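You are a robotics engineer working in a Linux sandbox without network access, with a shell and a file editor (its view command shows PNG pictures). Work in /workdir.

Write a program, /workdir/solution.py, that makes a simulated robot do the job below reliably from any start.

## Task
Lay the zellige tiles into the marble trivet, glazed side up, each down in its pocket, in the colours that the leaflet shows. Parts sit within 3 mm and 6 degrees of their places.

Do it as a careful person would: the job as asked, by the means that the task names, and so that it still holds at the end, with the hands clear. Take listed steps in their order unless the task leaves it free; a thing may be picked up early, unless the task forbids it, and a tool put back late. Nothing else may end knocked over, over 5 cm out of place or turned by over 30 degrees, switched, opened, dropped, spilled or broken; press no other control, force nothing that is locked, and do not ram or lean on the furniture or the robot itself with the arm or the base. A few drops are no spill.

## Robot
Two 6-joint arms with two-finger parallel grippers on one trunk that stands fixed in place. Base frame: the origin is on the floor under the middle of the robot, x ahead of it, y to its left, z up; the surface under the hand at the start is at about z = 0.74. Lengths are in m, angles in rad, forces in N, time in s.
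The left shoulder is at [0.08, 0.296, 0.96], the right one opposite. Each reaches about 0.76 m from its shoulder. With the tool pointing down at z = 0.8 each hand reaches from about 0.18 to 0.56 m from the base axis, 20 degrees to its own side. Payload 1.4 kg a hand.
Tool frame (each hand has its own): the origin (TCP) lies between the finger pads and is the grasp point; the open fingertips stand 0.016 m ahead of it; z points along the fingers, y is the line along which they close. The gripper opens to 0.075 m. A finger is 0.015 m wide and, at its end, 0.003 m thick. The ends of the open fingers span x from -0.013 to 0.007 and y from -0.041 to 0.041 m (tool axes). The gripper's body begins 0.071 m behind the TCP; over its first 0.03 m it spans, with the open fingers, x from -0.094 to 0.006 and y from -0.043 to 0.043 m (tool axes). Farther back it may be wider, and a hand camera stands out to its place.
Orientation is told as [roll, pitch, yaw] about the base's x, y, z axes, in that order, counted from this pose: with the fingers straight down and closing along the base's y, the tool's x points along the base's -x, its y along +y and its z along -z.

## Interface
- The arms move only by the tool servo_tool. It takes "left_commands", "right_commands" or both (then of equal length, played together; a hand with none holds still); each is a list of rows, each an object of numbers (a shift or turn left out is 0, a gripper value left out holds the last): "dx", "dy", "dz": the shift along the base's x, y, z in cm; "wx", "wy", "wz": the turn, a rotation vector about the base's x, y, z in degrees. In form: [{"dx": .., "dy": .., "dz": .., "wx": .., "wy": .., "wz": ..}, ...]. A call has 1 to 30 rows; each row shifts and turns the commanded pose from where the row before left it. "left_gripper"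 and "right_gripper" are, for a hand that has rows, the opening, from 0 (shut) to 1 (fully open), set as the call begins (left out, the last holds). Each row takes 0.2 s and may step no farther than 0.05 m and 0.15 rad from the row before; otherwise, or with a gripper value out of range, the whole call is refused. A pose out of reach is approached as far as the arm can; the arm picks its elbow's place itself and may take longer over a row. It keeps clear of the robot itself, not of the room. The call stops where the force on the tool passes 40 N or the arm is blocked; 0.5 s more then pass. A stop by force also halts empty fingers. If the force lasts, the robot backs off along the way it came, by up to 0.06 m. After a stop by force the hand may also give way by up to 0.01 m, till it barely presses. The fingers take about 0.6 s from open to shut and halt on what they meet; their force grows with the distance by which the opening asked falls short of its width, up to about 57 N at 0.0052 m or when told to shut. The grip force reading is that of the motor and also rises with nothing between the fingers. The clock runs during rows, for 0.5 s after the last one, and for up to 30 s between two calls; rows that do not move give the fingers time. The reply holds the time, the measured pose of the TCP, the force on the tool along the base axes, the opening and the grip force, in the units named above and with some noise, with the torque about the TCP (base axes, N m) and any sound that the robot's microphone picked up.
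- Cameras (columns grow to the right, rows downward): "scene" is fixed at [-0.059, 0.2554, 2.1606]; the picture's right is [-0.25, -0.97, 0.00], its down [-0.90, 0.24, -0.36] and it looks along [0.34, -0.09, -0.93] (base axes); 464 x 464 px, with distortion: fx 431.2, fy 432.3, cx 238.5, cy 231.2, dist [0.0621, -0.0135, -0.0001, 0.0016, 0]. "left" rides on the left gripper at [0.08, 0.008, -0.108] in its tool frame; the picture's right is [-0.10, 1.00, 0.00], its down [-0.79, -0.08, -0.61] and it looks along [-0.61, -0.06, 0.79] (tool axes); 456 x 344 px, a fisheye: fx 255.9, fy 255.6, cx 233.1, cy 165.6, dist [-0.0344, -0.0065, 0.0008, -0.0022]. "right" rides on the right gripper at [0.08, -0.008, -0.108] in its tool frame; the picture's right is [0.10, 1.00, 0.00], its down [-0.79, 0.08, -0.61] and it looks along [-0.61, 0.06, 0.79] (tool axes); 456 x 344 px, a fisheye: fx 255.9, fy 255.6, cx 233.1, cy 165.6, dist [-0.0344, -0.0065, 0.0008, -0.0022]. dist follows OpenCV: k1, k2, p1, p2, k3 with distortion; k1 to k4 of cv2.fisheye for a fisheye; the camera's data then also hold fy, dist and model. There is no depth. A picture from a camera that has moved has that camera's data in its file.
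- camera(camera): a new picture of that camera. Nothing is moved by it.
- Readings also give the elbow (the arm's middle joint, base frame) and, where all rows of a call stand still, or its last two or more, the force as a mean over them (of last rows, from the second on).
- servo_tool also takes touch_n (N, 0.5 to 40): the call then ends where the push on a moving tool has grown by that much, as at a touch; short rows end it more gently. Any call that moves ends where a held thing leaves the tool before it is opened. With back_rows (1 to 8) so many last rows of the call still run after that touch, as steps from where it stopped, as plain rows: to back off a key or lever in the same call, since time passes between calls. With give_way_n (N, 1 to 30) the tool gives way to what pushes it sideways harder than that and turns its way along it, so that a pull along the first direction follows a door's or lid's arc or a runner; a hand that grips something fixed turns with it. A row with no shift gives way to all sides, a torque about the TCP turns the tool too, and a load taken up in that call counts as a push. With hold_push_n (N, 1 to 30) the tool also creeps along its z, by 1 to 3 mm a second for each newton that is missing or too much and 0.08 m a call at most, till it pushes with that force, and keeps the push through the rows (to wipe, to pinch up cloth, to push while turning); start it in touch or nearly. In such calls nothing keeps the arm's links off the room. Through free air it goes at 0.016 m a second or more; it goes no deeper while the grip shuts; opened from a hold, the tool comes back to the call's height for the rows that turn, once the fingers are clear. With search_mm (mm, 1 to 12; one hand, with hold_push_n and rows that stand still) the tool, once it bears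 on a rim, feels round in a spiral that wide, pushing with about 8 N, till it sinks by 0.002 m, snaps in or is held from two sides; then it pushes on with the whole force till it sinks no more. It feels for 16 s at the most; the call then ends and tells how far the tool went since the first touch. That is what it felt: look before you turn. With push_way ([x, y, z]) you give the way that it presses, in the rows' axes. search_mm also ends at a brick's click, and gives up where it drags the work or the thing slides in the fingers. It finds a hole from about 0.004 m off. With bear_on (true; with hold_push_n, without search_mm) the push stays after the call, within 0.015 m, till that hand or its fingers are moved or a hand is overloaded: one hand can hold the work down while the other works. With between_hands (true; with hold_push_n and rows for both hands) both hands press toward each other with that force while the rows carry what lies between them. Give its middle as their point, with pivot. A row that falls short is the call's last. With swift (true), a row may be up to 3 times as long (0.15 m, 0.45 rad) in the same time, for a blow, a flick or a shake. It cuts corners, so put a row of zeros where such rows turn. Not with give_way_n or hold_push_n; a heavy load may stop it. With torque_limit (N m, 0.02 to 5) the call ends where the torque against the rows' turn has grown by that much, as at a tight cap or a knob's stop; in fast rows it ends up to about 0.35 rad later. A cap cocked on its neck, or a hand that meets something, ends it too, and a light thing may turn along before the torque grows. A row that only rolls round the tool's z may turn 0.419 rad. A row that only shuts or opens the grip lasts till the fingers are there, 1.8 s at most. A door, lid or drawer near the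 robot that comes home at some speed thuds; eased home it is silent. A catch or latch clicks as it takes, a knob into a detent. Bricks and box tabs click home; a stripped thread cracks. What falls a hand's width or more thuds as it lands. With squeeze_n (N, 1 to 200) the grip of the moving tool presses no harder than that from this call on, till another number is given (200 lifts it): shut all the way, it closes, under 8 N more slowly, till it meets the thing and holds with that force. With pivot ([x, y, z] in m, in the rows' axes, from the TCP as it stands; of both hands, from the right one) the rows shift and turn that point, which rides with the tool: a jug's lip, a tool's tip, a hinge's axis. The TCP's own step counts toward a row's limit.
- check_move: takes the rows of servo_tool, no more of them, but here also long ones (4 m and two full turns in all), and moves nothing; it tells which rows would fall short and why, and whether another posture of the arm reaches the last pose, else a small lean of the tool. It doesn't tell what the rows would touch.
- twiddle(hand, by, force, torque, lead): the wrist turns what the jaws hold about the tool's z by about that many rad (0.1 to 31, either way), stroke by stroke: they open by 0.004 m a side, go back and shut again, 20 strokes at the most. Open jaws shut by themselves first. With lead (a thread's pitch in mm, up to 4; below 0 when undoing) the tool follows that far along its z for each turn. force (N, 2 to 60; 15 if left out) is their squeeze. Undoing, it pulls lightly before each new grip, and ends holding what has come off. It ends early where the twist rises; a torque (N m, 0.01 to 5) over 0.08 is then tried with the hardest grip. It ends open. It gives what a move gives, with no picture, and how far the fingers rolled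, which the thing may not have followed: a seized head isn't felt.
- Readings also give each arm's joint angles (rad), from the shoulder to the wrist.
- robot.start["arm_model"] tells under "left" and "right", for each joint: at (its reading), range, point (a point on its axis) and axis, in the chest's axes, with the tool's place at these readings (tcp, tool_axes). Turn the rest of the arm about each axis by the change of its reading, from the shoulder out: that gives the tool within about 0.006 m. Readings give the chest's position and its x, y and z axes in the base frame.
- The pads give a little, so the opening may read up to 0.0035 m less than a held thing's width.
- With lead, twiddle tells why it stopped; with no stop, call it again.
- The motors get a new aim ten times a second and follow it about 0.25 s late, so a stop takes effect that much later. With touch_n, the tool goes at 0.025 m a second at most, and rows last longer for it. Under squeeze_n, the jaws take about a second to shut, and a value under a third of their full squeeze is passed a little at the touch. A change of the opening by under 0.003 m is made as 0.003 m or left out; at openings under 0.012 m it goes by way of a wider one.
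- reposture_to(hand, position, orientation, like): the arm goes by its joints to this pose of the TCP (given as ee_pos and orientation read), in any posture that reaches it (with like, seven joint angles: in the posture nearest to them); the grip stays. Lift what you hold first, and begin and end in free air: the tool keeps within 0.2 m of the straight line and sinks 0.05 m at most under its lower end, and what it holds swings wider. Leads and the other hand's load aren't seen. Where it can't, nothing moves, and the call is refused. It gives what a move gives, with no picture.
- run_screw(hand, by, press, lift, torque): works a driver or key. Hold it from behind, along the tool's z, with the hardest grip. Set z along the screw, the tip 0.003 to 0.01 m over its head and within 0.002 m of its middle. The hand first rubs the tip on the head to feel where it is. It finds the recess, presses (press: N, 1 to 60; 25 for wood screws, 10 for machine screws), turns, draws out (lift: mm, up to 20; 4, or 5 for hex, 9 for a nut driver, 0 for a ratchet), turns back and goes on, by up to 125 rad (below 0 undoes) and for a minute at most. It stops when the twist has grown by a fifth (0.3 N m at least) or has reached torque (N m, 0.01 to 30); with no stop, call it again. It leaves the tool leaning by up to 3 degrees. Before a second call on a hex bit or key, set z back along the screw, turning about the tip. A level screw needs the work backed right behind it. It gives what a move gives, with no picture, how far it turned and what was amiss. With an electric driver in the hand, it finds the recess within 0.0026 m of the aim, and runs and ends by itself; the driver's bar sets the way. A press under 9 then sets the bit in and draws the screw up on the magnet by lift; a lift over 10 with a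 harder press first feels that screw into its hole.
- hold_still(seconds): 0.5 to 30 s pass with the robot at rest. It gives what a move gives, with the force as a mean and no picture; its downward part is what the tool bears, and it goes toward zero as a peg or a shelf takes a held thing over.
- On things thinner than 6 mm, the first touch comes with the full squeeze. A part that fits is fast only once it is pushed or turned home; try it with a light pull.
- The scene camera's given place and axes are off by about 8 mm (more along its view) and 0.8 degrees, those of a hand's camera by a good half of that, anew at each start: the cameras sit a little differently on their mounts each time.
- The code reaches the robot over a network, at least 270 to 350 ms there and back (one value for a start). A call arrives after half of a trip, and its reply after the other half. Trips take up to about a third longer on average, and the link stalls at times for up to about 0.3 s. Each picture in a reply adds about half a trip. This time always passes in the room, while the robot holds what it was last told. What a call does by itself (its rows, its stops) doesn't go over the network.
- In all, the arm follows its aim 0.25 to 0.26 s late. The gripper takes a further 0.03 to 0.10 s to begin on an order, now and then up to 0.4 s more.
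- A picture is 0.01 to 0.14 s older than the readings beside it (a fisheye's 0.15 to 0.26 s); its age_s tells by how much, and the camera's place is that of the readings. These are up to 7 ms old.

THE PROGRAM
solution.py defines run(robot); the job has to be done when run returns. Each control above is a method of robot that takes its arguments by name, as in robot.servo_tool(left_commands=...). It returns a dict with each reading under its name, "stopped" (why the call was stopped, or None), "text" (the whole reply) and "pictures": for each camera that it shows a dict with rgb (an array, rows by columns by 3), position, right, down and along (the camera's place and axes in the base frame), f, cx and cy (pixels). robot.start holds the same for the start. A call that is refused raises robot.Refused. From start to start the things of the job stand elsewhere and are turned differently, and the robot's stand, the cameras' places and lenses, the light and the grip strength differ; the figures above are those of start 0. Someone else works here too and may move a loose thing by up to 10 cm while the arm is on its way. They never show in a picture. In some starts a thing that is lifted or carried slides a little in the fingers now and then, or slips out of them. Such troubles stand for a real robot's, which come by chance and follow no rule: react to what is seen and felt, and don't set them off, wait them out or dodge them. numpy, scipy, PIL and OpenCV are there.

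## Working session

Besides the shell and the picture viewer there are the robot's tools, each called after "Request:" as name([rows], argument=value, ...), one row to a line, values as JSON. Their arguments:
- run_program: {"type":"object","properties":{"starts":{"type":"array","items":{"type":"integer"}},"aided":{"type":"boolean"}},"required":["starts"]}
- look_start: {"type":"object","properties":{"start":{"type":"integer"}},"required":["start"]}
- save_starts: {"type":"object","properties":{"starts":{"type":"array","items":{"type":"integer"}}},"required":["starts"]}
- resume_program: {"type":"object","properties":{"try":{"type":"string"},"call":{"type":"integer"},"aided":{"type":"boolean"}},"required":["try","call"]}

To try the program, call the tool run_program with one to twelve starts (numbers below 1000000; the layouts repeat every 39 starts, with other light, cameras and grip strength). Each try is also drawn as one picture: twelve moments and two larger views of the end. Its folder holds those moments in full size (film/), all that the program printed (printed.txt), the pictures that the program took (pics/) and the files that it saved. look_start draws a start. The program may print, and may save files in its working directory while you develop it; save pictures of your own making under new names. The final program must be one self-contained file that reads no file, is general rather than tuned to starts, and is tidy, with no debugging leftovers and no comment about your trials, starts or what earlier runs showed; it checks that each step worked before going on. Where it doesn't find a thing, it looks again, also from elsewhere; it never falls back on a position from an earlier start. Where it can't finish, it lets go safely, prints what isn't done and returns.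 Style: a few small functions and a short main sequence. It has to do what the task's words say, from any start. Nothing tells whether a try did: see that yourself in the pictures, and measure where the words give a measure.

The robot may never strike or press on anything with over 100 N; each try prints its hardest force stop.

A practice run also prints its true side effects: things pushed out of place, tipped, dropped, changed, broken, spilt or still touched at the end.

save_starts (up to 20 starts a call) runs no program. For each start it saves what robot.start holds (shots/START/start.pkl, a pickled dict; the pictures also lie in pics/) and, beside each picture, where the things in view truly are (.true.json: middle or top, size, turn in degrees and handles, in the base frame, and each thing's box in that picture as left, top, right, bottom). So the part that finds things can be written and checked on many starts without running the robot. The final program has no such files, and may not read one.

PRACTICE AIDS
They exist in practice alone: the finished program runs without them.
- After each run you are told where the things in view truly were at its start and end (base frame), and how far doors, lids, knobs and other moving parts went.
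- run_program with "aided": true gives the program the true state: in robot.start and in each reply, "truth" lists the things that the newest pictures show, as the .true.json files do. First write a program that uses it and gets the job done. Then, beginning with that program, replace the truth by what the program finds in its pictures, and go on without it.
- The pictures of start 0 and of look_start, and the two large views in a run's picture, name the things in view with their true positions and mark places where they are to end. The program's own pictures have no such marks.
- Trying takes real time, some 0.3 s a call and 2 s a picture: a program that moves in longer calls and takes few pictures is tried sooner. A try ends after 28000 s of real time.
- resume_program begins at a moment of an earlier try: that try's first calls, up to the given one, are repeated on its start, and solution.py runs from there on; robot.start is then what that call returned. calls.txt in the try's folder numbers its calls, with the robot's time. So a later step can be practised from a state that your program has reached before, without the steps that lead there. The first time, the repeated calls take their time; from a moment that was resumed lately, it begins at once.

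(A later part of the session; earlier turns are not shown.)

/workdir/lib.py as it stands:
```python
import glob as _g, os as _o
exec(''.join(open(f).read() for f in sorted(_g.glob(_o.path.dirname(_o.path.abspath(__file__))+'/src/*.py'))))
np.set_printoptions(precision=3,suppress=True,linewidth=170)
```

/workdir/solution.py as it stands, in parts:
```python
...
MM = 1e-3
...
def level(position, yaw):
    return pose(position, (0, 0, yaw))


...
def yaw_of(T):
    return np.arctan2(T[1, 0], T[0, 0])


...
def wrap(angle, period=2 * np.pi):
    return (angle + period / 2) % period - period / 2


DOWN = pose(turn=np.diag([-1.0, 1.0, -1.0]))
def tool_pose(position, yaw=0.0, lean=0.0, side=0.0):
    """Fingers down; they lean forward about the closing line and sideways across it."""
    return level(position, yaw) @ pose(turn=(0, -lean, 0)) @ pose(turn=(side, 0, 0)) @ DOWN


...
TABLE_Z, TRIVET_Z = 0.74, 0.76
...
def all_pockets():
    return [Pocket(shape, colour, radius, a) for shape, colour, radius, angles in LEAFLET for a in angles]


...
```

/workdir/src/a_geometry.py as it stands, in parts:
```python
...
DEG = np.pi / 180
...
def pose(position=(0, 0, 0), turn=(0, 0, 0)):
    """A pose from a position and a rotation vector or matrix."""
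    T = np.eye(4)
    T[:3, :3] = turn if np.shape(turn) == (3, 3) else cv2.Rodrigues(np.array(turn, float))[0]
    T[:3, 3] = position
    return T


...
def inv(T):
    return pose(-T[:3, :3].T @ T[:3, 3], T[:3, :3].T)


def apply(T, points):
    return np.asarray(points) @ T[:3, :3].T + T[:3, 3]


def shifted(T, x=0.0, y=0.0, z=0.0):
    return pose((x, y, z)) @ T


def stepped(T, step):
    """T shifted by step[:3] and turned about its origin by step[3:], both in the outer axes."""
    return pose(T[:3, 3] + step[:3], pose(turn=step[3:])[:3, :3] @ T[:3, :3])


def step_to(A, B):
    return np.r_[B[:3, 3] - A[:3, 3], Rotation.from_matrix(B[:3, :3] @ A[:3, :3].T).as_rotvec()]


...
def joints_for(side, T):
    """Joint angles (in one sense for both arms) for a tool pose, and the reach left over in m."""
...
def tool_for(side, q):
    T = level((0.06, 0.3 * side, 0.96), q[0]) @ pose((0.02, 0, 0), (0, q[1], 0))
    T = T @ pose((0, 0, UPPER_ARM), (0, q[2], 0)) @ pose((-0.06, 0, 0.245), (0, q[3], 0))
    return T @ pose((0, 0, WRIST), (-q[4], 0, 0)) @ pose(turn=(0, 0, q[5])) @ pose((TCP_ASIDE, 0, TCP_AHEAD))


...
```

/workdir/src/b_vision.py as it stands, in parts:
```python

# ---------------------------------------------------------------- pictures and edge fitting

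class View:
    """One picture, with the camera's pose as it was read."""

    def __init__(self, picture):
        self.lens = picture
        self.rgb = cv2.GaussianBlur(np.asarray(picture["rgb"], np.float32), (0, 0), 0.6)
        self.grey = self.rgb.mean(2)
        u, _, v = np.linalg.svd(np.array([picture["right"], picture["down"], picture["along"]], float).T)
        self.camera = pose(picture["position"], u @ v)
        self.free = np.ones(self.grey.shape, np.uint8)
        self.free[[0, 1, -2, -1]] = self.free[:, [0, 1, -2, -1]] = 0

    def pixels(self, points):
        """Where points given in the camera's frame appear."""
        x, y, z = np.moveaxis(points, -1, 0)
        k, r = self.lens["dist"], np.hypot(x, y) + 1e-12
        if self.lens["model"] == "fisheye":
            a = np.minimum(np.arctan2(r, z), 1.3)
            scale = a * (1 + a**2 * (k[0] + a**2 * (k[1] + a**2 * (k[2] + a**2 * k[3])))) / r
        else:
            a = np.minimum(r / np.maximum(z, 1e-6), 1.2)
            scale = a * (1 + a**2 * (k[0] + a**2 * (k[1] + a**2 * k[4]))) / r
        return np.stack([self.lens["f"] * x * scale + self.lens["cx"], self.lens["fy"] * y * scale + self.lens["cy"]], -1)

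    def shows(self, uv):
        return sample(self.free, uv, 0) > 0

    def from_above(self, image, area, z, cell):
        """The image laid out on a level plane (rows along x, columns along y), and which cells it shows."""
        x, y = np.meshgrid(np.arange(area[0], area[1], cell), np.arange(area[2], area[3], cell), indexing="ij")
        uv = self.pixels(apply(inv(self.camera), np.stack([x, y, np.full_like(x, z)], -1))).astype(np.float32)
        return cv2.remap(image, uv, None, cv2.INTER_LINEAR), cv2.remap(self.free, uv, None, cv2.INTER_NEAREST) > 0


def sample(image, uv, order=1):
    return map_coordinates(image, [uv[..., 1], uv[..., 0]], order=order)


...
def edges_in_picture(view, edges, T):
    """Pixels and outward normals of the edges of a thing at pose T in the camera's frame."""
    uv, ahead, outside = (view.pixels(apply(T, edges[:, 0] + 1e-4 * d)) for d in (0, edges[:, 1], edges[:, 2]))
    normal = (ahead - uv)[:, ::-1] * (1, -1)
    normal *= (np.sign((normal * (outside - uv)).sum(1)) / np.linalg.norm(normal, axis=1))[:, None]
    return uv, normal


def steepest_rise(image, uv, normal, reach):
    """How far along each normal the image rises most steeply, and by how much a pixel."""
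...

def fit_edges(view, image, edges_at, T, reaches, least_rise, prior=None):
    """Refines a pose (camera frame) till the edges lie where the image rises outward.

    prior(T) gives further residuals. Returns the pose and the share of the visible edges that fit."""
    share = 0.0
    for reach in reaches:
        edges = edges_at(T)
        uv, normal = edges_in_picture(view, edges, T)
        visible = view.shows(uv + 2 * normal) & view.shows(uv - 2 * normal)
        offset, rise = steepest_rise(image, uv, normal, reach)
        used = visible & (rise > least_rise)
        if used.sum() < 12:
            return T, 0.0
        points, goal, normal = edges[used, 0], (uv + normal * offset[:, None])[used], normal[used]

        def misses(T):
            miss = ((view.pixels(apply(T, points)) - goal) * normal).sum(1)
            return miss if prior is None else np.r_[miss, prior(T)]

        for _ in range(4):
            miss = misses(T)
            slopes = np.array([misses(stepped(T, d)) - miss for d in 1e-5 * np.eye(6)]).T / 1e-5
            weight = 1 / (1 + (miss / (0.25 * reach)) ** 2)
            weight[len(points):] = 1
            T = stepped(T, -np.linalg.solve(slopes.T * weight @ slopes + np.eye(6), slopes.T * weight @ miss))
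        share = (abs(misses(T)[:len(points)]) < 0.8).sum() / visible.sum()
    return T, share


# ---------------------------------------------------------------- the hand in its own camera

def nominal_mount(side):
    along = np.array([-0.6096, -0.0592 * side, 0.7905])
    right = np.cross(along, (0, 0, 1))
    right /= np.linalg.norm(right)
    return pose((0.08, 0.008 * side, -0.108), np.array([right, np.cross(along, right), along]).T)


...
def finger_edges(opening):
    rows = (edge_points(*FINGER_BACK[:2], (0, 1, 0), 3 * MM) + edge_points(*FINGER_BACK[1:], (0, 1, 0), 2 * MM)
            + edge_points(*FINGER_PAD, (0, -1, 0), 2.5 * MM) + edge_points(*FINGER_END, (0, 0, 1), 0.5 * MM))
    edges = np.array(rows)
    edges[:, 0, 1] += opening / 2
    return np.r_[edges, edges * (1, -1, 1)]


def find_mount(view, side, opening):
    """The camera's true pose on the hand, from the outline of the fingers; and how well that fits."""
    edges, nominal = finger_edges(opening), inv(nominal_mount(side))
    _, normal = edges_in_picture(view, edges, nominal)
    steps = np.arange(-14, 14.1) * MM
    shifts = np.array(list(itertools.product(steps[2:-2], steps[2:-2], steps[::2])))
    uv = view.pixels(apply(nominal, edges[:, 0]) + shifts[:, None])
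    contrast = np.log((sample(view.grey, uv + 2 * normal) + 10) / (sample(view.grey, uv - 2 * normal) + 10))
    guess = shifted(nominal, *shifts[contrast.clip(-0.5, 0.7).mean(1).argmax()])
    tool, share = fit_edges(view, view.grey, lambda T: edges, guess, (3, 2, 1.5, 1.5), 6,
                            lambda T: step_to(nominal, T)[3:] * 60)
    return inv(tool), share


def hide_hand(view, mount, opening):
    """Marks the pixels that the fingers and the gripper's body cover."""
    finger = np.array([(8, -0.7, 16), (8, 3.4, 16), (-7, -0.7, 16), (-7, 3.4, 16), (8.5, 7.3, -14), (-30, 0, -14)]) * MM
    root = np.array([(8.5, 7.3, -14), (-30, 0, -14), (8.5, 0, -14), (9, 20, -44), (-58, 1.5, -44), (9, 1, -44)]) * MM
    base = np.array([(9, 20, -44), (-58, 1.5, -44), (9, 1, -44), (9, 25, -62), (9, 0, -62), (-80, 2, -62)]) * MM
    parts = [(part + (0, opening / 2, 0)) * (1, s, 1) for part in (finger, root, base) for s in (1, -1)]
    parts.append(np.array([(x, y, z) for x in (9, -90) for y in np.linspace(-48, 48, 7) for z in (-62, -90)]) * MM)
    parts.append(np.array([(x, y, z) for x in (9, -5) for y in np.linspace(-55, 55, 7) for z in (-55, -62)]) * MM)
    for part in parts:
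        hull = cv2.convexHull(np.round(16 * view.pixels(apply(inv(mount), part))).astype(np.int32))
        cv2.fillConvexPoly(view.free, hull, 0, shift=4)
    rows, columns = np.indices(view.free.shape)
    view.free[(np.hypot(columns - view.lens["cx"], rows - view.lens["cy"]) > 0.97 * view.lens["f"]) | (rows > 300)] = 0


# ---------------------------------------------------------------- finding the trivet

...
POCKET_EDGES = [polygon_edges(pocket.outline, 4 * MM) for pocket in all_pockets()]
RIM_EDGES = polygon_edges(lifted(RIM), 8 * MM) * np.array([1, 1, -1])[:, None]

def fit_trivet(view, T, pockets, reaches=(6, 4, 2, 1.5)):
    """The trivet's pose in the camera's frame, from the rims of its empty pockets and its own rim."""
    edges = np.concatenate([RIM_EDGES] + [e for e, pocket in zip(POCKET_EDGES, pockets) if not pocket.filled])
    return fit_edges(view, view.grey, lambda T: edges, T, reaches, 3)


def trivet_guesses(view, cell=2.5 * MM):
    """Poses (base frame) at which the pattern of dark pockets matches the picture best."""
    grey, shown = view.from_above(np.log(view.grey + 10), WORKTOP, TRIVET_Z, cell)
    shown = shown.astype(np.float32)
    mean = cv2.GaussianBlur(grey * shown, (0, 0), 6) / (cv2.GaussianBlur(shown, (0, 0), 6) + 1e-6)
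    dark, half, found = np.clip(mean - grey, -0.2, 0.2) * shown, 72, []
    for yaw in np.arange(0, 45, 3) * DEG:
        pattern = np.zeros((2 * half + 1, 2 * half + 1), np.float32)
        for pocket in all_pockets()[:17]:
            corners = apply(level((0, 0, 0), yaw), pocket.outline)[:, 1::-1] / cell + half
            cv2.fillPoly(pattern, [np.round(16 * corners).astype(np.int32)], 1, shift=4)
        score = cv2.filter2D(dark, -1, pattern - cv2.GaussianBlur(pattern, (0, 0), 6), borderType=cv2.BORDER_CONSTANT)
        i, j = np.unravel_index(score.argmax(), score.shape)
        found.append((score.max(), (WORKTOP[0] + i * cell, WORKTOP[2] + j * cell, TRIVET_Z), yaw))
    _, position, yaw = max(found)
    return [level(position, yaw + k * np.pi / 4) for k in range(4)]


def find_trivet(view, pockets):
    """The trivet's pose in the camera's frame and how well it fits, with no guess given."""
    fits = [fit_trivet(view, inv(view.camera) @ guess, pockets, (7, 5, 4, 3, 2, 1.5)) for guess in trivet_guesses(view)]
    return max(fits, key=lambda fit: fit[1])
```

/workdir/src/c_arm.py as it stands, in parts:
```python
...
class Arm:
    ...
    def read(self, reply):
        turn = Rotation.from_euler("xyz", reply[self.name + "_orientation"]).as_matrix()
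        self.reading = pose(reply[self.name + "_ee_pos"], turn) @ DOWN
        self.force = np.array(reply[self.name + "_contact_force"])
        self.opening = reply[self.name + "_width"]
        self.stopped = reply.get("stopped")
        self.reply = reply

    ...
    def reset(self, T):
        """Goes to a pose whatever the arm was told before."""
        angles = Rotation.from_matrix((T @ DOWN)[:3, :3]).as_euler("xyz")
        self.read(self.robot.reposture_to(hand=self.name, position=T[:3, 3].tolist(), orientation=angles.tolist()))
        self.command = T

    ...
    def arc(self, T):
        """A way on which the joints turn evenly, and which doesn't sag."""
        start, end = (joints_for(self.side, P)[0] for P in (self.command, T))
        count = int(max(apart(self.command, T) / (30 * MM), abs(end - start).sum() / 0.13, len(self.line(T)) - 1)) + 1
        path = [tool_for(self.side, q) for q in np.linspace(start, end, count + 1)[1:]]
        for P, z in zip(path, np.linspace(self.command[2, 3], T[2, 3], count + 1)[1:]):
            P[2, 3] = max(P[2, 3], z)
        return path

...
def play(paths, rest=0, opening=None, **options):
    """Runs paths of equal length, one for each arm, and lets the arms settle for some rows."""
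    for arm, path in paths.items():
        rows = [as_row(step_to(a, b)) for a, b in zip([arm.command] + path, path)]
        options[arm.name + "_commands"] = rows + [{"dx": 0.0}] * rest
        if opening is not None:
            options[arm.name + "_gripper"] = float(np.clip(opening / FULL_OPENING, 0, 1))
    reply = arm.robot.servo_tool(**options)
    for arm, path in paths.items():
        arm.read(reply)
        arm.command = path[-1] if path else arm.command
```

```bash
cd /workdir && cat > cal3.py <<'EOF'
from lib import *
import pickle,sys
OUT=pickle.load(open('cal.pkl','rb'))
U=np.array([1e3]*3+[1/DEG]*3)
G=dict(off=6,pos=6,mount=6,mrot=3,W=4,yaw=1,scale=1,sag=3,back=6,const=3,alpha=1,hand=3)
def fit(d,side,groups):
    n=sum(G[g] for g in groups)
    def un(p):
        o={g:np.zeros(k) for g,k in G.items()}; i=0
        for g in groups: o[g]=p[i:i+G[g]]; i+=G[g]
        return o
    def res(p):
        o=un(p); m=stepped(d['mount'],o['mount']*[.1,.1,.1,1,1,1]+np.r_[0,0,0,o['mrot']]); W=stepped(d['W'],np.r_[o['W'][:3]*.1,0,0,o['W'][3]+o['yaw']]); R=[]
        for q,T,l in d['obs']:
            a=np.cumsum(q[1:4]); g=np.sin(a-[0,.24,0]); sag=np.r_[0,o['sag']*[g[0]+g[1]*.5,g[1],g[2]],0,0]
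            e=np.clip((joints_for(side,l['command'])[0]-q)/.005,-1,1)
            T=T.copy(); T[:3,3]*=1+o['scale']
            P=tool_for(side,q+o['off']+sag+o['back']*e)
            if 'pos' in groups: P[:3,3]=tool_for(side,q+o['pos'])[:3,3]
            P[:3,3]+=o['const']*.1+o['alpha']*10*(l['reading'][:3,3]-P[:3,3])
            R.append(step_to(W,P@pose(turn=o['hand'])@m@T)*U)
        return np.array(R)
    r=least_squares(lambda p:np.r_[(res(p)*[1,1,1,4,4,4]).ravel(),p*10],np.zeros(n))
    return res(r.x),un(r.x)
for groups in sys.argv[1:]:
    groups=groups.split(','); F=[fit(d,side,groups) for (s,side),d in OUT.items()]
    print(groups,np.sqrt((np.concatenate([f[0] for f in F])**2).mean(0)).round(2))
    g=groups[-1]
    for f in F: print('  ',(f[1][g]*100).round(1),end='')
    print()
EOF
python3 cal3.py off,yaw,pos off,yaw,alpha off,yaw,const off,yaw,hand off,yaw,hand,scale off,yaw,hand,const off,yaw,scale,const,hand off,yaw,hand,scale,const,back off,yaw,hand,scale,const,sag off,yaw,hand,scale,const,mount
```

```text
['off', 'yaw', 'pos'] [1.08 1.32 1.12 0.16 0.19 0.15]
   [-0.2 -0.9  0.6 -0.5  0.3 -5.4]   [-1.5 -0.7  1.6 -0.8  3.9  3.6]   [-0.6 -0.4  0.2 -0.5 -0.3  2.2]   [-0.5  0.1  1.3 -1.2  0.5 -2.6]   [-1.  -1.3  0.6 -1.2 -0.7 -1.9]   [-1.7  1.2 -0.6  2.4  0.4  1.6]   [ 0.9 -0.7  1.4 -1.2 -2.6 -0.1]   [-0.9  0.1  0.6 -0.3 -0.3 -2.3]
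['off', 'yaw', 'alpha'] [1.31 1.34 1.11 0.16 0.2  0.16]
   [8.3]   [-1.8]   [6.7]   [7.3]   [6.1]   [3.5]   [6.1]   [6.]
['off', 'yaw', 'const'] [1.05 1.25 0.69 0.16 0.2  0.15]
   [-6.4  2.7  1.5]   [-1.3 -1.1  0.5]   [-7.3  2.8  1.1]   [2.8 2.8 2.5]   [-10.6   5.7   0.9]   [ 8.   5.1 -2.2]   [-3.   2.5  1.1]   [ 5.5  4.  -1.1]
['off', 'yaw', 'hand'] [1.61 1.29 1.3  0.17 0.17 0.15]
   [ 0.6 -0.6  3.2]   [ 0.3 -0.2 -3.2]   [ 0.8 -0.7 -1. ]   [ 0.1 -0.1  0.2]   [ 0.5 -0.7  4.8]   [-0.2 -0.2  1.4]   [ 0.6 -0.6 -0.3]   [-0.2 -0.4 -0.9]
['off', 'yaw', 'hand', 'scale'] [1.57 1.15 1.24 0.18 0.18 0.15]
   [-0.1]   [-0.3]   [0.5]   [0.6]   [-0.4]   [0.9]   [0.2]   [1.]
['off', 'yaw', 'hand', 'const'] [0.83 1.09 0.62 0.13 0.13 0.15]
   [-5.2  2.   2.9]   [-0.7 -0.9  2.8]   [-6.2  2.2  3.2]   [3.8 3.6 4.5]   [-9.6  5.   2.3]   [ 8.3  5.3 -2.2]   [-2.1  1.6  2.2]   [ 6.3  5.  -1.9]
['off', 'yaw', 'scale', 'const', 'hand'] [0.78 0.97 0.64 0.12 0.12 0.15]
   [ 0.6 -0.2  1.1]   [ 0.3 -0.3 -2.9]   [ 0.6 -0.4 -0.3]   [ 0.4 -0.3 -3.3]   [ 0.3 -0.3  1. ]   [-0.  -0.4  0.3]   [ 0.5 -0.4  0.2]   [-0.4 -0.5 -1.1]
['off', 'yaw', 'hand', 'scale', 'const', 'back'] [0.68 0.84 0.56 0.1  0.1  0.14]
   [-0.6 -0.1 -0.  -0.  -0.3 -0.2]   [-0.1 -0.1 -0.1  0.   0.   0.2]   [-0.2 -0.1 -0.1 -0.1 -0.2 -0.2]   [ 0.1  0.1 -0.   0.1  0.1 -0.5]   [-0.2 -0.  -0.  -0.1 -0.   0.1]   [-0.4 -0.1 -0.  -0.  -0.1 -0.1]   [-0.2 -0.1  0.1  0.1 -0.1  0. ]   [-0.2 -0.1 -0.1 -0.1 -0.1 -0.2]
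['off', 'yaw', 'hand', 'scale', 'const', 'sag'] [0.69 0.94 0.57 0.11 0.1  0.15]
   [ 0.8 -0.1  0.5]   [0.5 0.9 1.8]   [ 0.4 -0.3  1.5]   [1.3 0.4 0.9]   [ 1.1 -1.8  0.7]   [ 0.4 -0.   0.8]   [ 0.  -0.7  1.1]   [0.6 1.8 2.3]
['off', 'yaw', 'hand', 'scale', 'const', 'mount'] [0.62 0.84 0.68 0.12 0.12 0.15]
   [ 1.2 -0.8 -0.   0.7  0.5 -0.6]   [ 2.1  0.9 -1.5 -0.4  0.4 -0.4]   [ 0.4  1.2 -2.5 -0.2 -0.9  0.4]   [ 1.6 -0.7  0.1  0.5  0.8 -1.3]   [ 0.7 -0.2 -0.9  0.2 -0.1 -0. ]   [ 1.7  0.5 -1.6 -0.3  0.1  0.5]   [ 1.2  0.6 -3.7  0.1 -1.1  0.1]   [ 2.3 -1.3 -5.9  0.2 -1.5 -0.7]
```

```bash
cd /workdir && python3 - <<'EOF'
from lib import *
import pickle
OUT=pickle.load(open('cal.pkl','rb'))
rows=[]
for s in (1,6,20,33):
    rows.append(np.hstack([l['pic']['rgb'][:260] for side,ks in ((1,(0,1)),(-1,(0,2))) for k,l in enumerate(OUT[s,side]['L']) if k in ks]))
cv2.imwrite('v/a.png',np.vstack(rows)[...,::-1])
EOF
```

```text
(no output)
```

View /workdir/v/a.png

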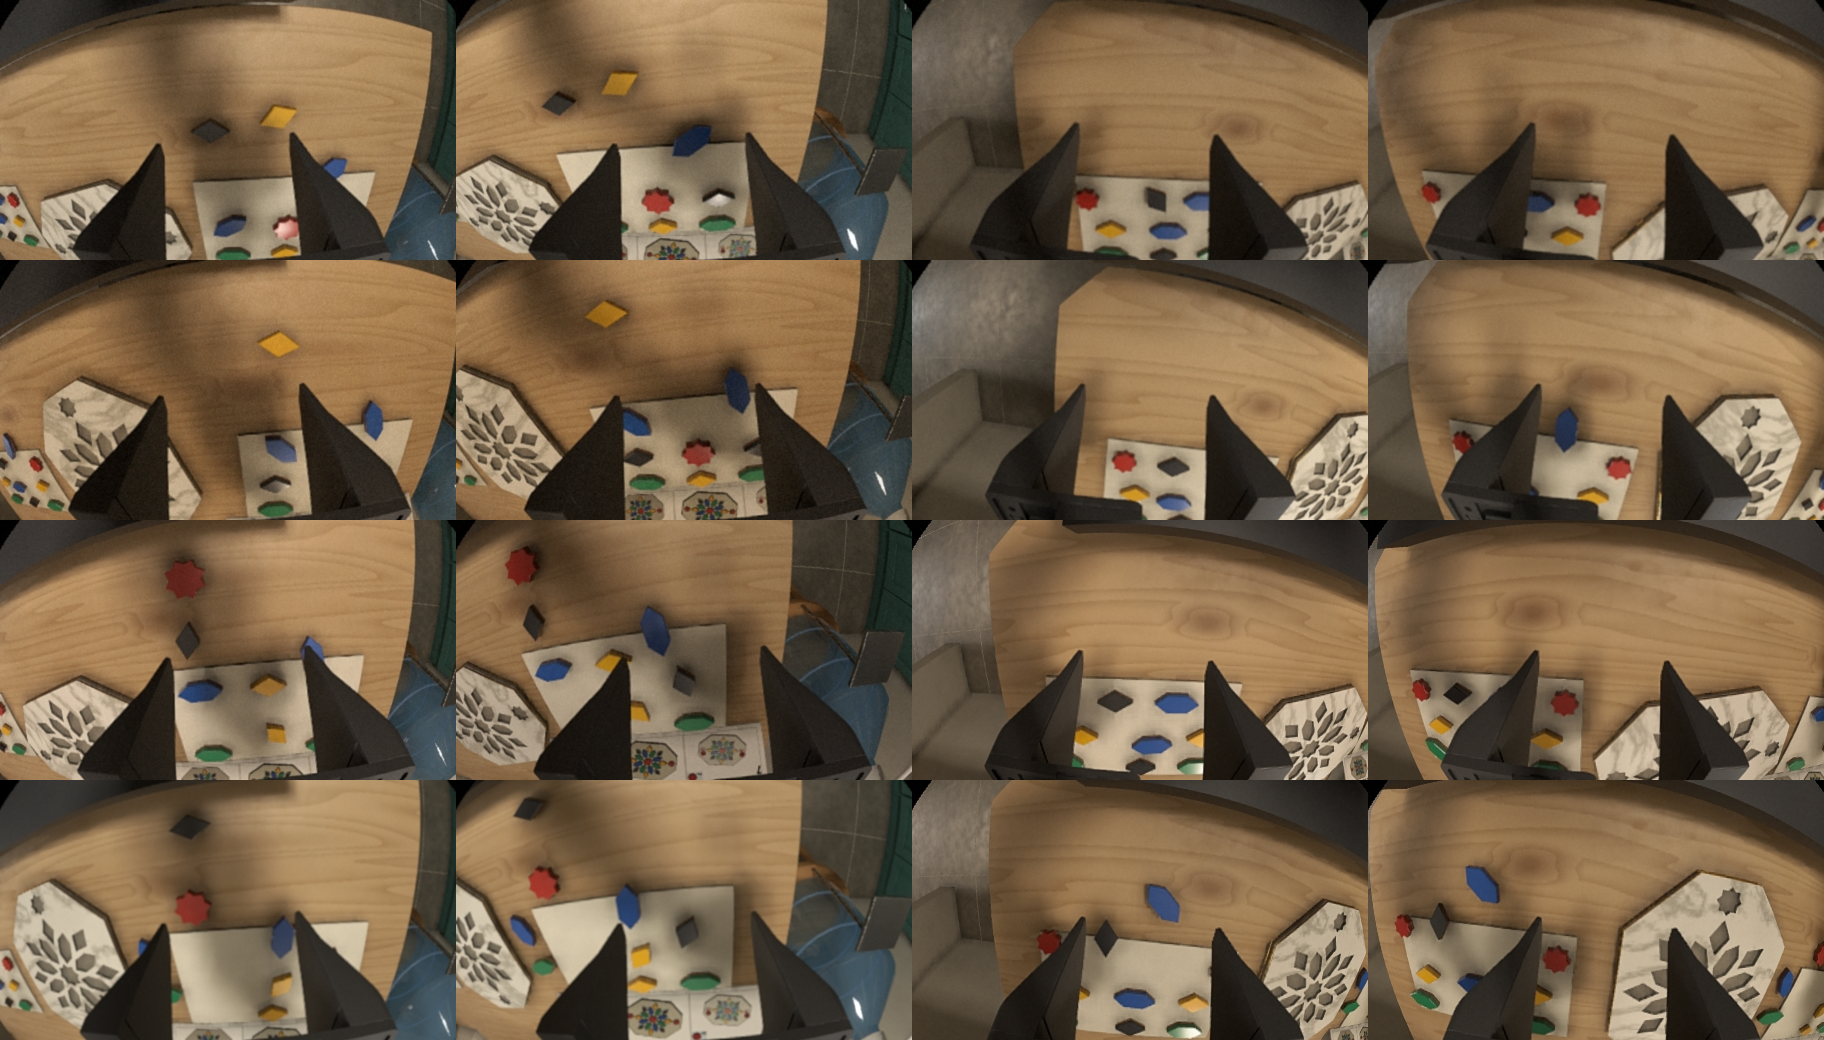

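```bash
cd /workdir && cat > cal4.py <<'EOF'
from lib import *
import pickle
OUT=pickle.load(open('cal.pkl','rb'))
U=np.array([1e3]*3+[1/DEG]*3)
for (s,side),d in OUT.items():
    def cam(p,l): return shifted(tool_for(side,joints_for(side,l['reading'])[0]+p[:6]),*p[6:9])@pose(turn=(*p[9:11],0))@d['mount']
    r=least_squares(lambda p:np.r_[np.ravel([step_to(d['W'],cam(p,l)@T)*U*[1,1,1,4,4,4] for q,T,l in d['obs']]),p*20],np.zeros(11))
    for l in d['L']: l['view'].camera=cam(r.x,l)
pickle.dump(OUT,open('cal.pkl','wb'))
# leaflet slope: plane through the bottom edge, best agreement between views
for s,x0 in ((1,.606),(20,.556)):
    V=[l['view'] for side in (1,-1) for l in OUT[s,side]['L']]; best=[]
    for x in np.arange(x0-.02,x0+.05,.005):
      for z0 in (0.74,):
        for a in range(10,80,3):
            u,y=np.meshgrid(np.arange(.02,.2,.003),np.arange(.28,.55,.003),indexing='ij')
            P=np.stack([x+u*np.cos(a*DEG),y,z0+u*np.sin(a*DEG)],-1); I=[]
            for v in V:
                uv=v.pixels(apply(inv(v.camera),P)); ok=v.shows(uv)
                g=sample(v.grey,uv); g=g-cv2.GaussianBlur(g,(0,0),3); I.append(np.where(cv2.erode(ok.astype(np.uint8),np.ones((9,9)))>0,g,0))
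            I=np.array(I); best.append((((I.sum(0)**2).sum()-(I**2).sum())/(I**2).sum(),x,a))
    print(s,np.round(sorted(best)[::-1][:4],3).tolist())
rows=[]
for s in (1,6,20,33):
    V=[l['view'] for side in (1,-1) for l in OUT[s,side]['L']]; A=[]
    for v in V:
        im,ok=v.from_above(v.rgb,(0.05,0.8,-0.65,0.75),0.762,.0015); A.append(np.where(ok[...,None],im,np.nan))
    rows.append(np.nan_to_num(np.nanmedian(A,0))[::-1,::-1])
cv2.imwrite('v/a.png',np.vstack([np.hstack(rows[:2]),np.hstack(rows[2:])])[...,::-1])
EOF
python3 cal4.py 2>&1 | grep -v -i warn
```

```text
  rows.append(np.nan_to_num(np.nanmedian(A,0))[::-1,::-1])
1 [[2.985, 0.606, 52.0], [2.886, 0.611, 55.0], [2.836, 0.606, 49.0], [2.798, 0.601, 46.0]]
20 [[1.176, 0.556, 52.0], [1.159, 0.561, 58.0], [1.153, 0.556, 49.0], [1.141, 0.561, 55.0]]
```

View /workdir/v/a.png

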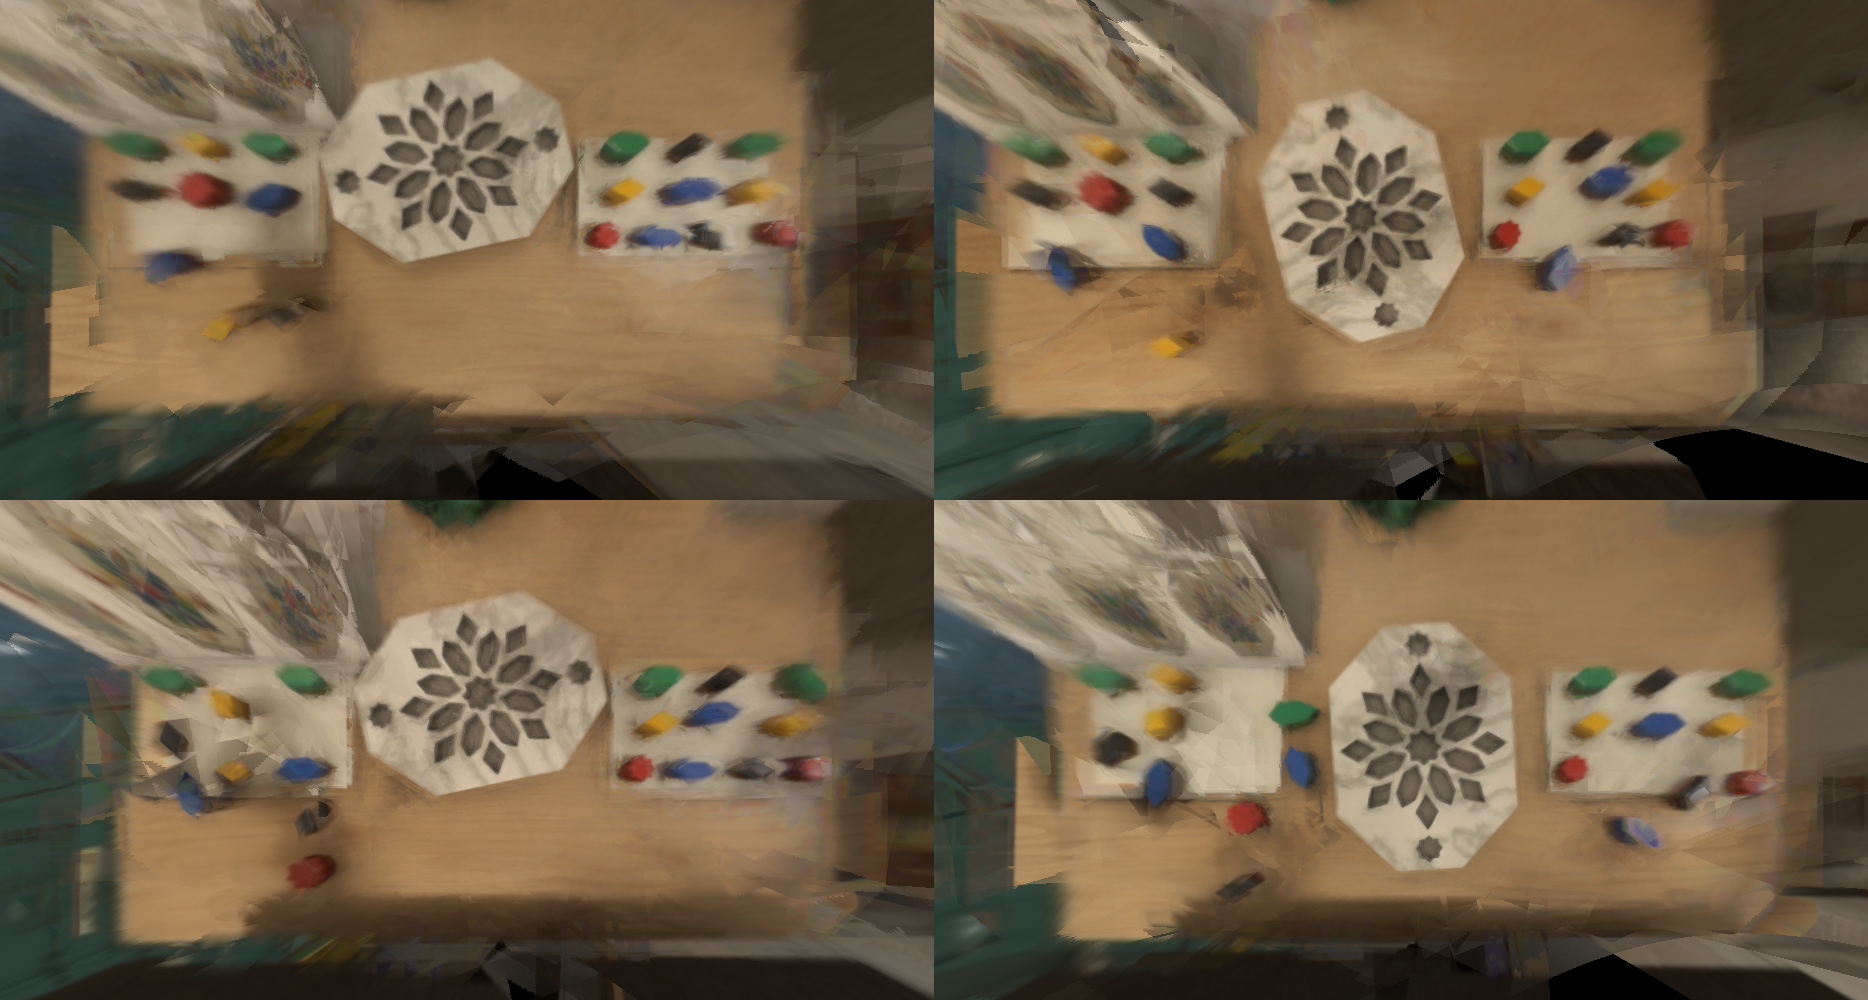

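```bash
cd /workdir && python3 - <<'EOF'
s=open('src/b_vision.py').read()
s=s.replace('''        self.camera = pose(picture["position"], u @ v)
''','''        self.camera = pose(picture["position"], u @ v)
''')
s=s.replace('''        """Where points given in the camera's frame appear."""
        x, y, z = np.moveaxis(points, -1, 0)''','''        x, y, z = np.moveaxis((points - self.camera[:3, 3]) @ self.camera[:3, :3], -1, 0)''')
s=s.replace('''uv = self.pixels(apply(inv(self.camera), np.stack([x, y, np.full_like(x, z)], -1))).astype(np.float32)''','''uv = self.pixels(np.stack([x, y, np.full_like(x, z)], -1)).astype(np.float32)''')
s=s.replace('''    def from_above(self''','''    def hide(self, corners):
        """Marks the pixels that a convex body covers."""
        cv2.fillConvexPoly(self.free, cv2.convexHull(np.round(16 * self.pixels(corners)).astype(np.int32)), 0, shift=4)

    def from_above(self''')
a=s.index('def fit_edges'); b=s.index('# ---------------------------------------------------------------- the hand in its own')
s=s[:a]+'''def match_edges(view, image, edges, T, reach):
    """The points whose edge is found within reach, its pixels and normals; and how many points are in view."""
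    uv, normal = edges_in_picture(view, edges, T)
    visible = view.shows(uv + 2 * normal) & view.shows(uv - 2 * normal)
    offset, rise = steepest_rise(image, uv, normal, reach)
    found = visible & (rise > LEAST_RISE)
    return view, edges[found, 0], (uv + normal * offset[:, None])[found], normal[found], visible.sum()


def fit_edges(layers, T, reaches, prior=lambda T: []):
    """Refines a pose till its edges lie where the images rise outward.

    layers(T) lists view, image and edges; prior(T) gives further residuals.
    Returns the pose and the share of the edges in view that fit."""
    for reach in reaches:
        matches = [match_edges(*layer, T, reach) for layer in layers(T)]
        count = sum(len(match[1]) for match in matches)
        if count < 12:
            return T, 0.0

        def misses(T):
            return np.concatenate([((view.pixels(apply(T, points)) - goal) * normal).sum(1)
                                   for view, points, goal, normal, _ in matches] + [prior(T)])

        for _ in range(3):
            miss = misses(T)
            slopes = np.array([misses(stepped(T, d)) - miss for d in 1e-5 * np.eye(6)]).T / 1e-5
            weight = 1 / (1 + (miss / (0.25 * reach)) ** 2)
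            weight[count:] = 1
            T = stepped(T, -np.linalg.solve(slopes.T * weight @ slopes + np.eye(6), slopes.T * weight @ miss))
    return T, (abs(misses(T)[:count]) < 0.55 * reach).sum() / sum(match[4] for match in matches)


def near_to(T, shift, turn):
    """A prior that keeps a pose near T: so much shift or turn (base axes) counts as one pixel."""
    scale = np.r_[np.broadcast_to(shift, 3), np.broadcast_to(turn, 3)]
    return lambda P: step_to(T, P) / scale


'''+s[b:]
s=s.replace('''class View:''','''LEAST_RISE = 3


class View:''')
a=s.index('def find_mount'); 
s=s[:a]+'''def find_mount(view, side, opening):
    """The camera's true pose on the hand, from the outline of the fingers; and how well that fits."""
    edges, tool = finger_edges(opening), view.camera @ inv(nominal_mount(side))
    _, normal = edges_in_picture(view, edges, tool)
    steps = np.arange(-14, 14.1) * MM
    shifts = np.array(list(itertools.product(steps[2:-2], steps[2:-2], steps[::2]))) @ view.camera[:3, :3].T
    uv = view.pixels(apply(tool, edges[:, 0]) + shifts[:, None])
    contrast = np.log((sample(view.grey, uv + 2 * normal) + 10) / (sample(view.grey, uv - 2 * normal) + 10))
    guess = shifted(tool, *shifts[contrast.clip(-0.5, 0.7).mean(1).argmax()])
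    tool, share = fit_edges(lambda T: [(view, view.grey / 2, edges)], guess, (3, 2, 1.5, 1.5), near_to(tool, 1, DEG))
    return inv(tool) @ view.camera, share


def hide_hand(view, tool, opening):
    finger = np.array([(8, -0.7, 16), (8, 3.4, 16), (-7, -0.7, 16), (-7, 3.4, 16), (8.5, 7.3, -14), (-30, 0, -14)]) * MM
    root = np.array([(8.5, 7.3, -14), (-30, 0, -14), (8.5, 0, -14), (9, 22, -44), (-58, 1.5, -44), (9, 1, -44)]) * MM
    base = np.array([(9, 22, -44), (-58, 1.5, -44), (9, 1, -44), (9, 30, -62), (9, 0, -62), (-80, 2, -62)]) * MM
    parts = [(part + (0, opening / 2, 0)) * (1, s, 1) for part in (finger, root, base) for s in (1, -1)]
    parts.append(np.array([(x, y, z) for x in (9, -90) for y in np.linspace(-48, 48, 7) for z in (-62, -90)]) * MM)
    parts.append(np.array([(x, y, z) for x in (9, -5) for y in np.linspace(-55, 55, 7) for z in (-55, -62)]) * MM)
    for part in parts:
        view.hide(apply(tool, part))
    rows, columns = np.indices(view.free.shape)
    view.free[(np.hypot(columns - view.lens["cx"], rows - view.lens["cy"]) > 0.97 * view.lens["f"]) | (rows > 290)] = 0


'''+s[s.index('# ---------------------------------------------------------------- finding the trivet'):]
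a=s.index('def fit_trivet'); b=s.index('def trivet_guesses')
s=s[:a]+'''def fit_trivet(view, T, pockets, reaches=(6, 4, 2, 1.5), prior=lambda T: []):
    """The trivet's pose from its own rim and the rims of its empty pockets."""
    edges = np.concatenate([RIM_EDGES] + [e for e, pocket in zip(POCKET_EDGES, pockets) if not pocket.filled])
    return fit_edges(lambda T: [(view, view.grey, edges)], T, reaches, prior)


'''+s[b:]
s=s.replace('''    """The trivet's pose in the camera's frame and how well it fits, with no guess given."""
    fits = [fit_trivet(view, inv(view.camera) @ guess,''','''    """The trivet's pose and how well it fits, with no guess given."""
    fits = [fit_trivet(view, guess,''')
open('src/b_vision.py','w').write(s)
EOF
cat > src/d_arm.py <<'EOF'


# ---------------------------------------------------------------- moving the arms

FULL_OPENING = 75 * MM
LOWEST = np.array([-2.0, -1.5, 0.55, -1.47, -1.47, -1.98])
HIGHEST = np.array([2.0, 2.0, 2.95, 1.47, 1.47, 1.98])


class Trouble(Exception):
    """A step did not go as it should."""


def as_row(step):
    return dict(zip(("dx", "dy", "dz", "wx", "wy", "wz"), np.r_[step[:3] * 100, step[3:] / DEG].tolist()))


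def true_tool(side, reading, errors):
    """The tool's true pose, given the offsets of the six joints and of the arm's foot."""
    return shifted(tool_for(side, joints_for(side, reading)[0] + errors[:6]), *errors[6:9])


class Arm:
    """One arm. Its poses are true ones; only what is read from and told to the robot is in the motors' terms."""

    def __init__(self, robot, name):
        self.robot, self.name, self.side = robot, name, 1 if name == "left" else -1
        self.errors, self.mount, self.white = np.zeros(9), nominal_mount(self.side), np.ones(3)
        self.read(robot.start)
        self.told = self.reading

    def read(self, reply):
        turn = Rotation.from_euler("xyz", reply[self.name + "_orientation"]).as_matrix()
        self.reading = pose(reply[self.name + "_ee_pos"], turn) @ DOWN
        self.opening, self.stopped = reply[self.name + "_width"], reply.get("stopped")
        self.reply = reply

    @property
    def tool(self):
        return true_tool(self.side, self.reading, self.errors)

    @property
    def aim(self):
        return true_tool(self.side, self.told, self.errors)

    def joints(self, T):
        angles, spare = joints_for(self.side, shifted(T, *-self.errors[6:]))
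        return angles - self.errors[:6], spare

    def reaches(self, T):
        angles, spare = self.joints(T)
        return spare > 0 and (angles > LOWEST).all() and (angles < HIGHEST).all()

    def in_motor_terms(self, T):
        return tool_for(self.side, self.joints(T)[0])

    def reset(self, T):
        """Goes to a pose whatever the arm was told before."""
        self.told = self.in_motor_terms(T)
        angles = Rotation.from_matrix((self.told @ DOWN)[:3, :3]).as_euler("xyz")
        self.read(self.robot.reposture_to(hand=self.name, position=self.told[:3, 3].tolist(), orientation=angles.tolist()))

    def line(self, T, pace=30 * MM):
        aim = self.aim
        step = step_to(aim, T)
        count = int(max(np.linalg.norm(step[:3]) / pace, np.linalg.norm(step[3:]) / 0.12)) + 1
        return [stepped(aim, step * (k + 1) / count) for k in range(count)]

    def arc(self, T):
        """A way on which the joints turn evenly, and which doesn't sag."""
        aim = self.aim
        start, end = joints_for(self.side, aim)[0], joints_for(self.side, T)[0]
        count = int(max(abs(end - start).sum() / 0.13, 1.2 * len(self.line(T))))
        path = [tool_for(self.side, q) for q in np.linspace(start, end, count + 1)[1:]]
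        for P, z in zip(path, np.linspace(aim[2, 3], T[2, 3], count + 1)[1:]):
            P[2, 3] = max(P[2, 3], z)
        return path

    def follow(self, path, rest=0, **options):
        for k in range(0, max(len(path), 1), 24):
            play({self: path[k:k + 24]}, rest * (k + 24 >= len(path)), **options)

    def steer(self, T, rest=1, **options):
        """A short move that makes up for how far the tool stands off its aim."""
        self.follow(self.line(stepped(self.aim, step_to(self.tool, T)), 8 * MM), rest, **options)

    def look(self):
        view = View(self.robot.camera(camera=self.name)["pictures"][self.name])
        view.camera, view.reading, view.opening = self.tool @ self.mount, self.reading, self.opening
        hide_hand(view, self.tool, self.opening)
        return view


def play(paths, rest=0, opening=None, **options):
    """Runs paths of equal length, one for each arm, and lets the arms settle for some rows."""
    for arm, path in paths.items():
        poses = [arm.told] + [arm.in_motor_terms(T) for T in path]
        options[arm.name + "_commands"] = [as_row(step_to(a, b)) for a, b in zip(poses, poses[1:])] + [{"dx": 0.0}] * rest
        if opening is not None:
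            options[arm.name + "_gripper"] = float(np.clip(opening / FULL_OPENING, 0, 1))
        arm.told = poses[-1]
    reply = arm.robot.servo_tool(**options)
    for arm in paths:
        arm.read(reply)


# ---------------------------------------------------------------- calibrating on the trivet

def viewpoints(arm, spot, count):
    """Reachable poses, as unlike each other as can be, from which the camera sees a spot."""
    ahead = np.arctan2(spot[1] - 0.3 * arm.side, spot[0] - 0.06)
    poses = [level((*spot[:2], z), ahead + turn * DEG) @ pose((-back, 0, 0)) @ tool_pose((0, 0, 0), aside * DEG, lean * DEG)
             for z in (0.85, 0.9) for back in (0.03, 0.08, 0.14, 0.2) for turn in (0, -35, 35, -70, 70)
             for aside in (0, -25, 25) for lean in (0, 15, 30)]
    seen = [apply(inv(T @ arm.mount), spot) for T in poses]
    poses = [T for T, (x, y, z) in zip(poses, seen) if -0.5 < y / z < 0 and abs(x / z) < 0.45 and arm.reaches(T)]
    angles = np.array([arm.joints(T)[0] for T in poses])
    chosen = [0] * bool(poses)
    while 0 < len(chosen) < min(count, len(poses)):
        chosen.append(np.linalg.norm(angles[:, None] - angles[chosen], axis=2).min(1).argmax())
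    return [poses[k] for k in sorted(chosen, key=lambda k: angles[k, 5])]


def calibrate(sightings, trivet):
    """Sets the arms' errors so that all sightings (reading, trivet's pose from the tool) agree; returns its pose."""
    def unpack(p):
        return level((*p[:2], TRIVET_Z), p[2]), zip(sightings, p[3:].reshape(-1, 11))

    def misses(p):
        T, arms = unpack(p)
        found = [step_to(T, true_tool(arm.side, reading, e) @ pose(turn=(*e[9:], 0)) @ seen)
                 for arm, e in unpack(p)[1] for reading, seen in sightings[arm]]
        spread = [2 * DEG] * 6 + [6 * MM, 6 * MM, 3 * MM] + [0.4 * DEG] * 2
        return np.r_[np.ravel(np.divide(found, [MM] * 3 + [0.2 * DEG] * 3)), np.ravel(p[3:].reshape(-1, 11) / spread)]

    guess = np.r_[trivet[:2, 3], yaw_of(trivet), np.zeros(11 * len(sightings))]
    trivet, arms = unpack(least_squares(misses, guess, loss="soft_l1", f_scale=2).x)
    for arm, e in arms:
        arm.errors, arm.mount = e[:9], pose(turn=(*e[9:], 0)) @ arm.mount
    return trivet


def study_trivet(arm, trivet):
    """Looks at the trivet from several sides: finds the camera's mount and white, and returns the sightings."""
    views = []
    for T in viewpoints(arm, trivet[:3, 3], 6):
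        arm.follow(arm.arc(T), rest=5, opening=45 * MM)
        views.append(arm.look())
    mounts = sorted((find_mount(view, arm.side, view.opening) for view in views), key=lambda fit: -fit[1])[:3]
    arm.mount = stepped(arm.mount, np.median([step_to(arm.mount, mount) for mount, _ in mounts], 0))
    sightings, whites = [], []
    for view in views:
        T, share = find_trivet(view, all_pockets())
        T = T @ level((0, 0, 0), np.pi * round((yaw_of(trivet) - yaw_of(T)) / np.pi))
        if share > 0.7 and abs(wrap(yaw_of(trivet) - yaw_of(T))) < 15 * DEG:
            sightings.append((view.reading, arm.mount @ inv(view.camera) @ T))
            uv = view.pixels(apply(T, RIM_EDGES[:, 0] * 0.93))
            whites += [view.rgb[v, u] for u, v in uv[view.shows(uv)].astype(int)]
    if len(sightings) < 3:
        raise Trouble(f"the {arm.name} hand does not see the trivet well")
    arm.white = np.median(whites, 0)
    return sightings
EOF
rm src/c_arm.py
cat > e.py <<'EOF'

import pickle
np.set_printoptions(precision=1,suppress=True,linewidth=170)
U=np.array([1e3]*3+[1/DEG]*3); LOG=[]
def run(robot):
    try: main(robot)
    finally: pickle.dump(LOG,open('log.pkl','wb'))
def main(robot):
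    truth=robot.start['truth']
    t=[t for t in truth if 'trivet' in t['name']][0]; W0=level(np.array(t['centre'])+(0,0,.01),t['yaw']*DEG)
    arms=[Arm(robot,'left'),Arm(robot,'right')]
    park=lambda a: tool_pose((0.28,0.36*a.side,0.94))
    for a in arms: a.reset(park(a))
    S={}
    for a in arms: S[a]=study_trivet(a,W0); a.follow(a.arc(park(a)))
    W=calibrate(S,W0); print('W',step_to(W0,W)*U,[(len(S[a]),a.errors[:6]/DEG,a.errors[6:]*1e3,a.white) for a in arms])
    D=W@inv(W0); a=arms[0]; PK=all_pockets()
    def shot(tag,**k):
        v=a.look(); LOG.append(dict(tag=tag,view=v,tool=a.tool,white=a.white,**k)); return v
    def show(tag,T): print('  ',tag,step_to(T,a.tool)*U,'F',np.array(a.reply['left_contact_force']),'w %.1f'%(a.opening*1e3),(a.stopped or '')[:60])
    def grip(az,l): return level((0,0,0),az*DEG)@tool_pose((7*MM*np.sin(l*DEG),0,-(8.5-7*np.sin(l*DEG))*MM),0,l*DEG)@pose((0,0,-.016))
    AZ={'petal':[0,180],'diamond':[32.2,-32.2,147.8,-147.8],'large star':list(np.arange(8)*45+22.5)}
    WID={'petal':30,'diamond':28.8,'large star':47}
    tiles=[t for t in truth if 'tile' in t['name'] and t['centre'][1]>W0[1,3] and t['tilt']<2]
    for t,l in zip(tiles,[0,35,20,10,20,35,10,20,20]):
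        shape=t['name'][:-5]; P=D@level((*t['centre'][:2],t['foot_top_z'][1]),t['yaw']*DEG)
        opts=[(az,p) for az in AZ[shape] for p in PK if p.shape==shape and not p.filled for G in [grip(az,l)] if a.reaches(P@G) and a.reaches(shifted(P@G,z=.05)) and a.reaches(shifted(W@p.place@G,z=.06)) and a.reaches(W@p.place@G) and abs(wrap(yaw_of(P)+az*DEG))<1.9 and (l>=10 or P[0,3]<.5)]
        if not opts: continue
        az,p=opts[0]; G=grip(az,l); print(shape,l,az,p.name); T=P@G; w=WID[shape]*MM
        a.follow(a.arc(shifted(T,z=.06)),opening=w+.012); a.follow(a.line(shifted(T,z=.035)),rest=4); shot('pre',P=P,shape=shape)
        a.steer(shifted(T,z=.012)); show('p1',shifted(T,z=.012)); a.steer(T); show('p2',T)
        a.follow([],rest=6,opening=0,squeeze_n=20); show('grip',T); G=inv(P)@a.tool if 0 else G
        a.follow(a.line(shifted(T,z=.055)))
        Q=shifted(W@p.place,z=.0115); T=Q@G
        a.follow(a.arc(shifted(T,z=.045))); a.follow(a.line(shifted(T,z=.028)),rest=4); v=shot('held',P=a.tool@inv(G),shape=shape,W=W,filled=[q.filled for q in PK])
        Wv,sh=fit_trivet(v,W,PK,(4,3,2,1.5),near_to(W,MM,.2*DEG)); print('   trivet',step_to(W@p.place,Wv@p.place)*U,round(sh,2))
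        T=shifted(Wv@p.place,z=.0115)@G
        for z in (.016,.009): a.steer(shifted(T,z=z)); show('d',shifted(T,z=z))
        shot('low',P=a.tool@inv(G),shape=shape,W=W,filled=[q.filled for q in PK])
        for k in range(3): a.follow(a.line(shifted(a.aim,z=-(.009,.003,.003)[k]),3*MM),rest=1); show('press',T)
        shot('down',P=a.tool@inv(G),shape=shape,W=W,filled=[q.filled for q in PK])
        a.follow(a.line(shifted(a.aim,z=.004))); a.follow([],rest=3,opening=w+.006); show('open',T)
        a.follow(a.line(shifted(T,z=.045)),rest=3); p.filled=True; shot('after',P=shifted(Wv@p.place,z=.0115),shape=shape,W=W,filled=[q.filled for q in PK])
    a.follow(a.arc(park(a)))
EOF
cat src/*.py e.py > solution.py
```

```text
(no output)
```

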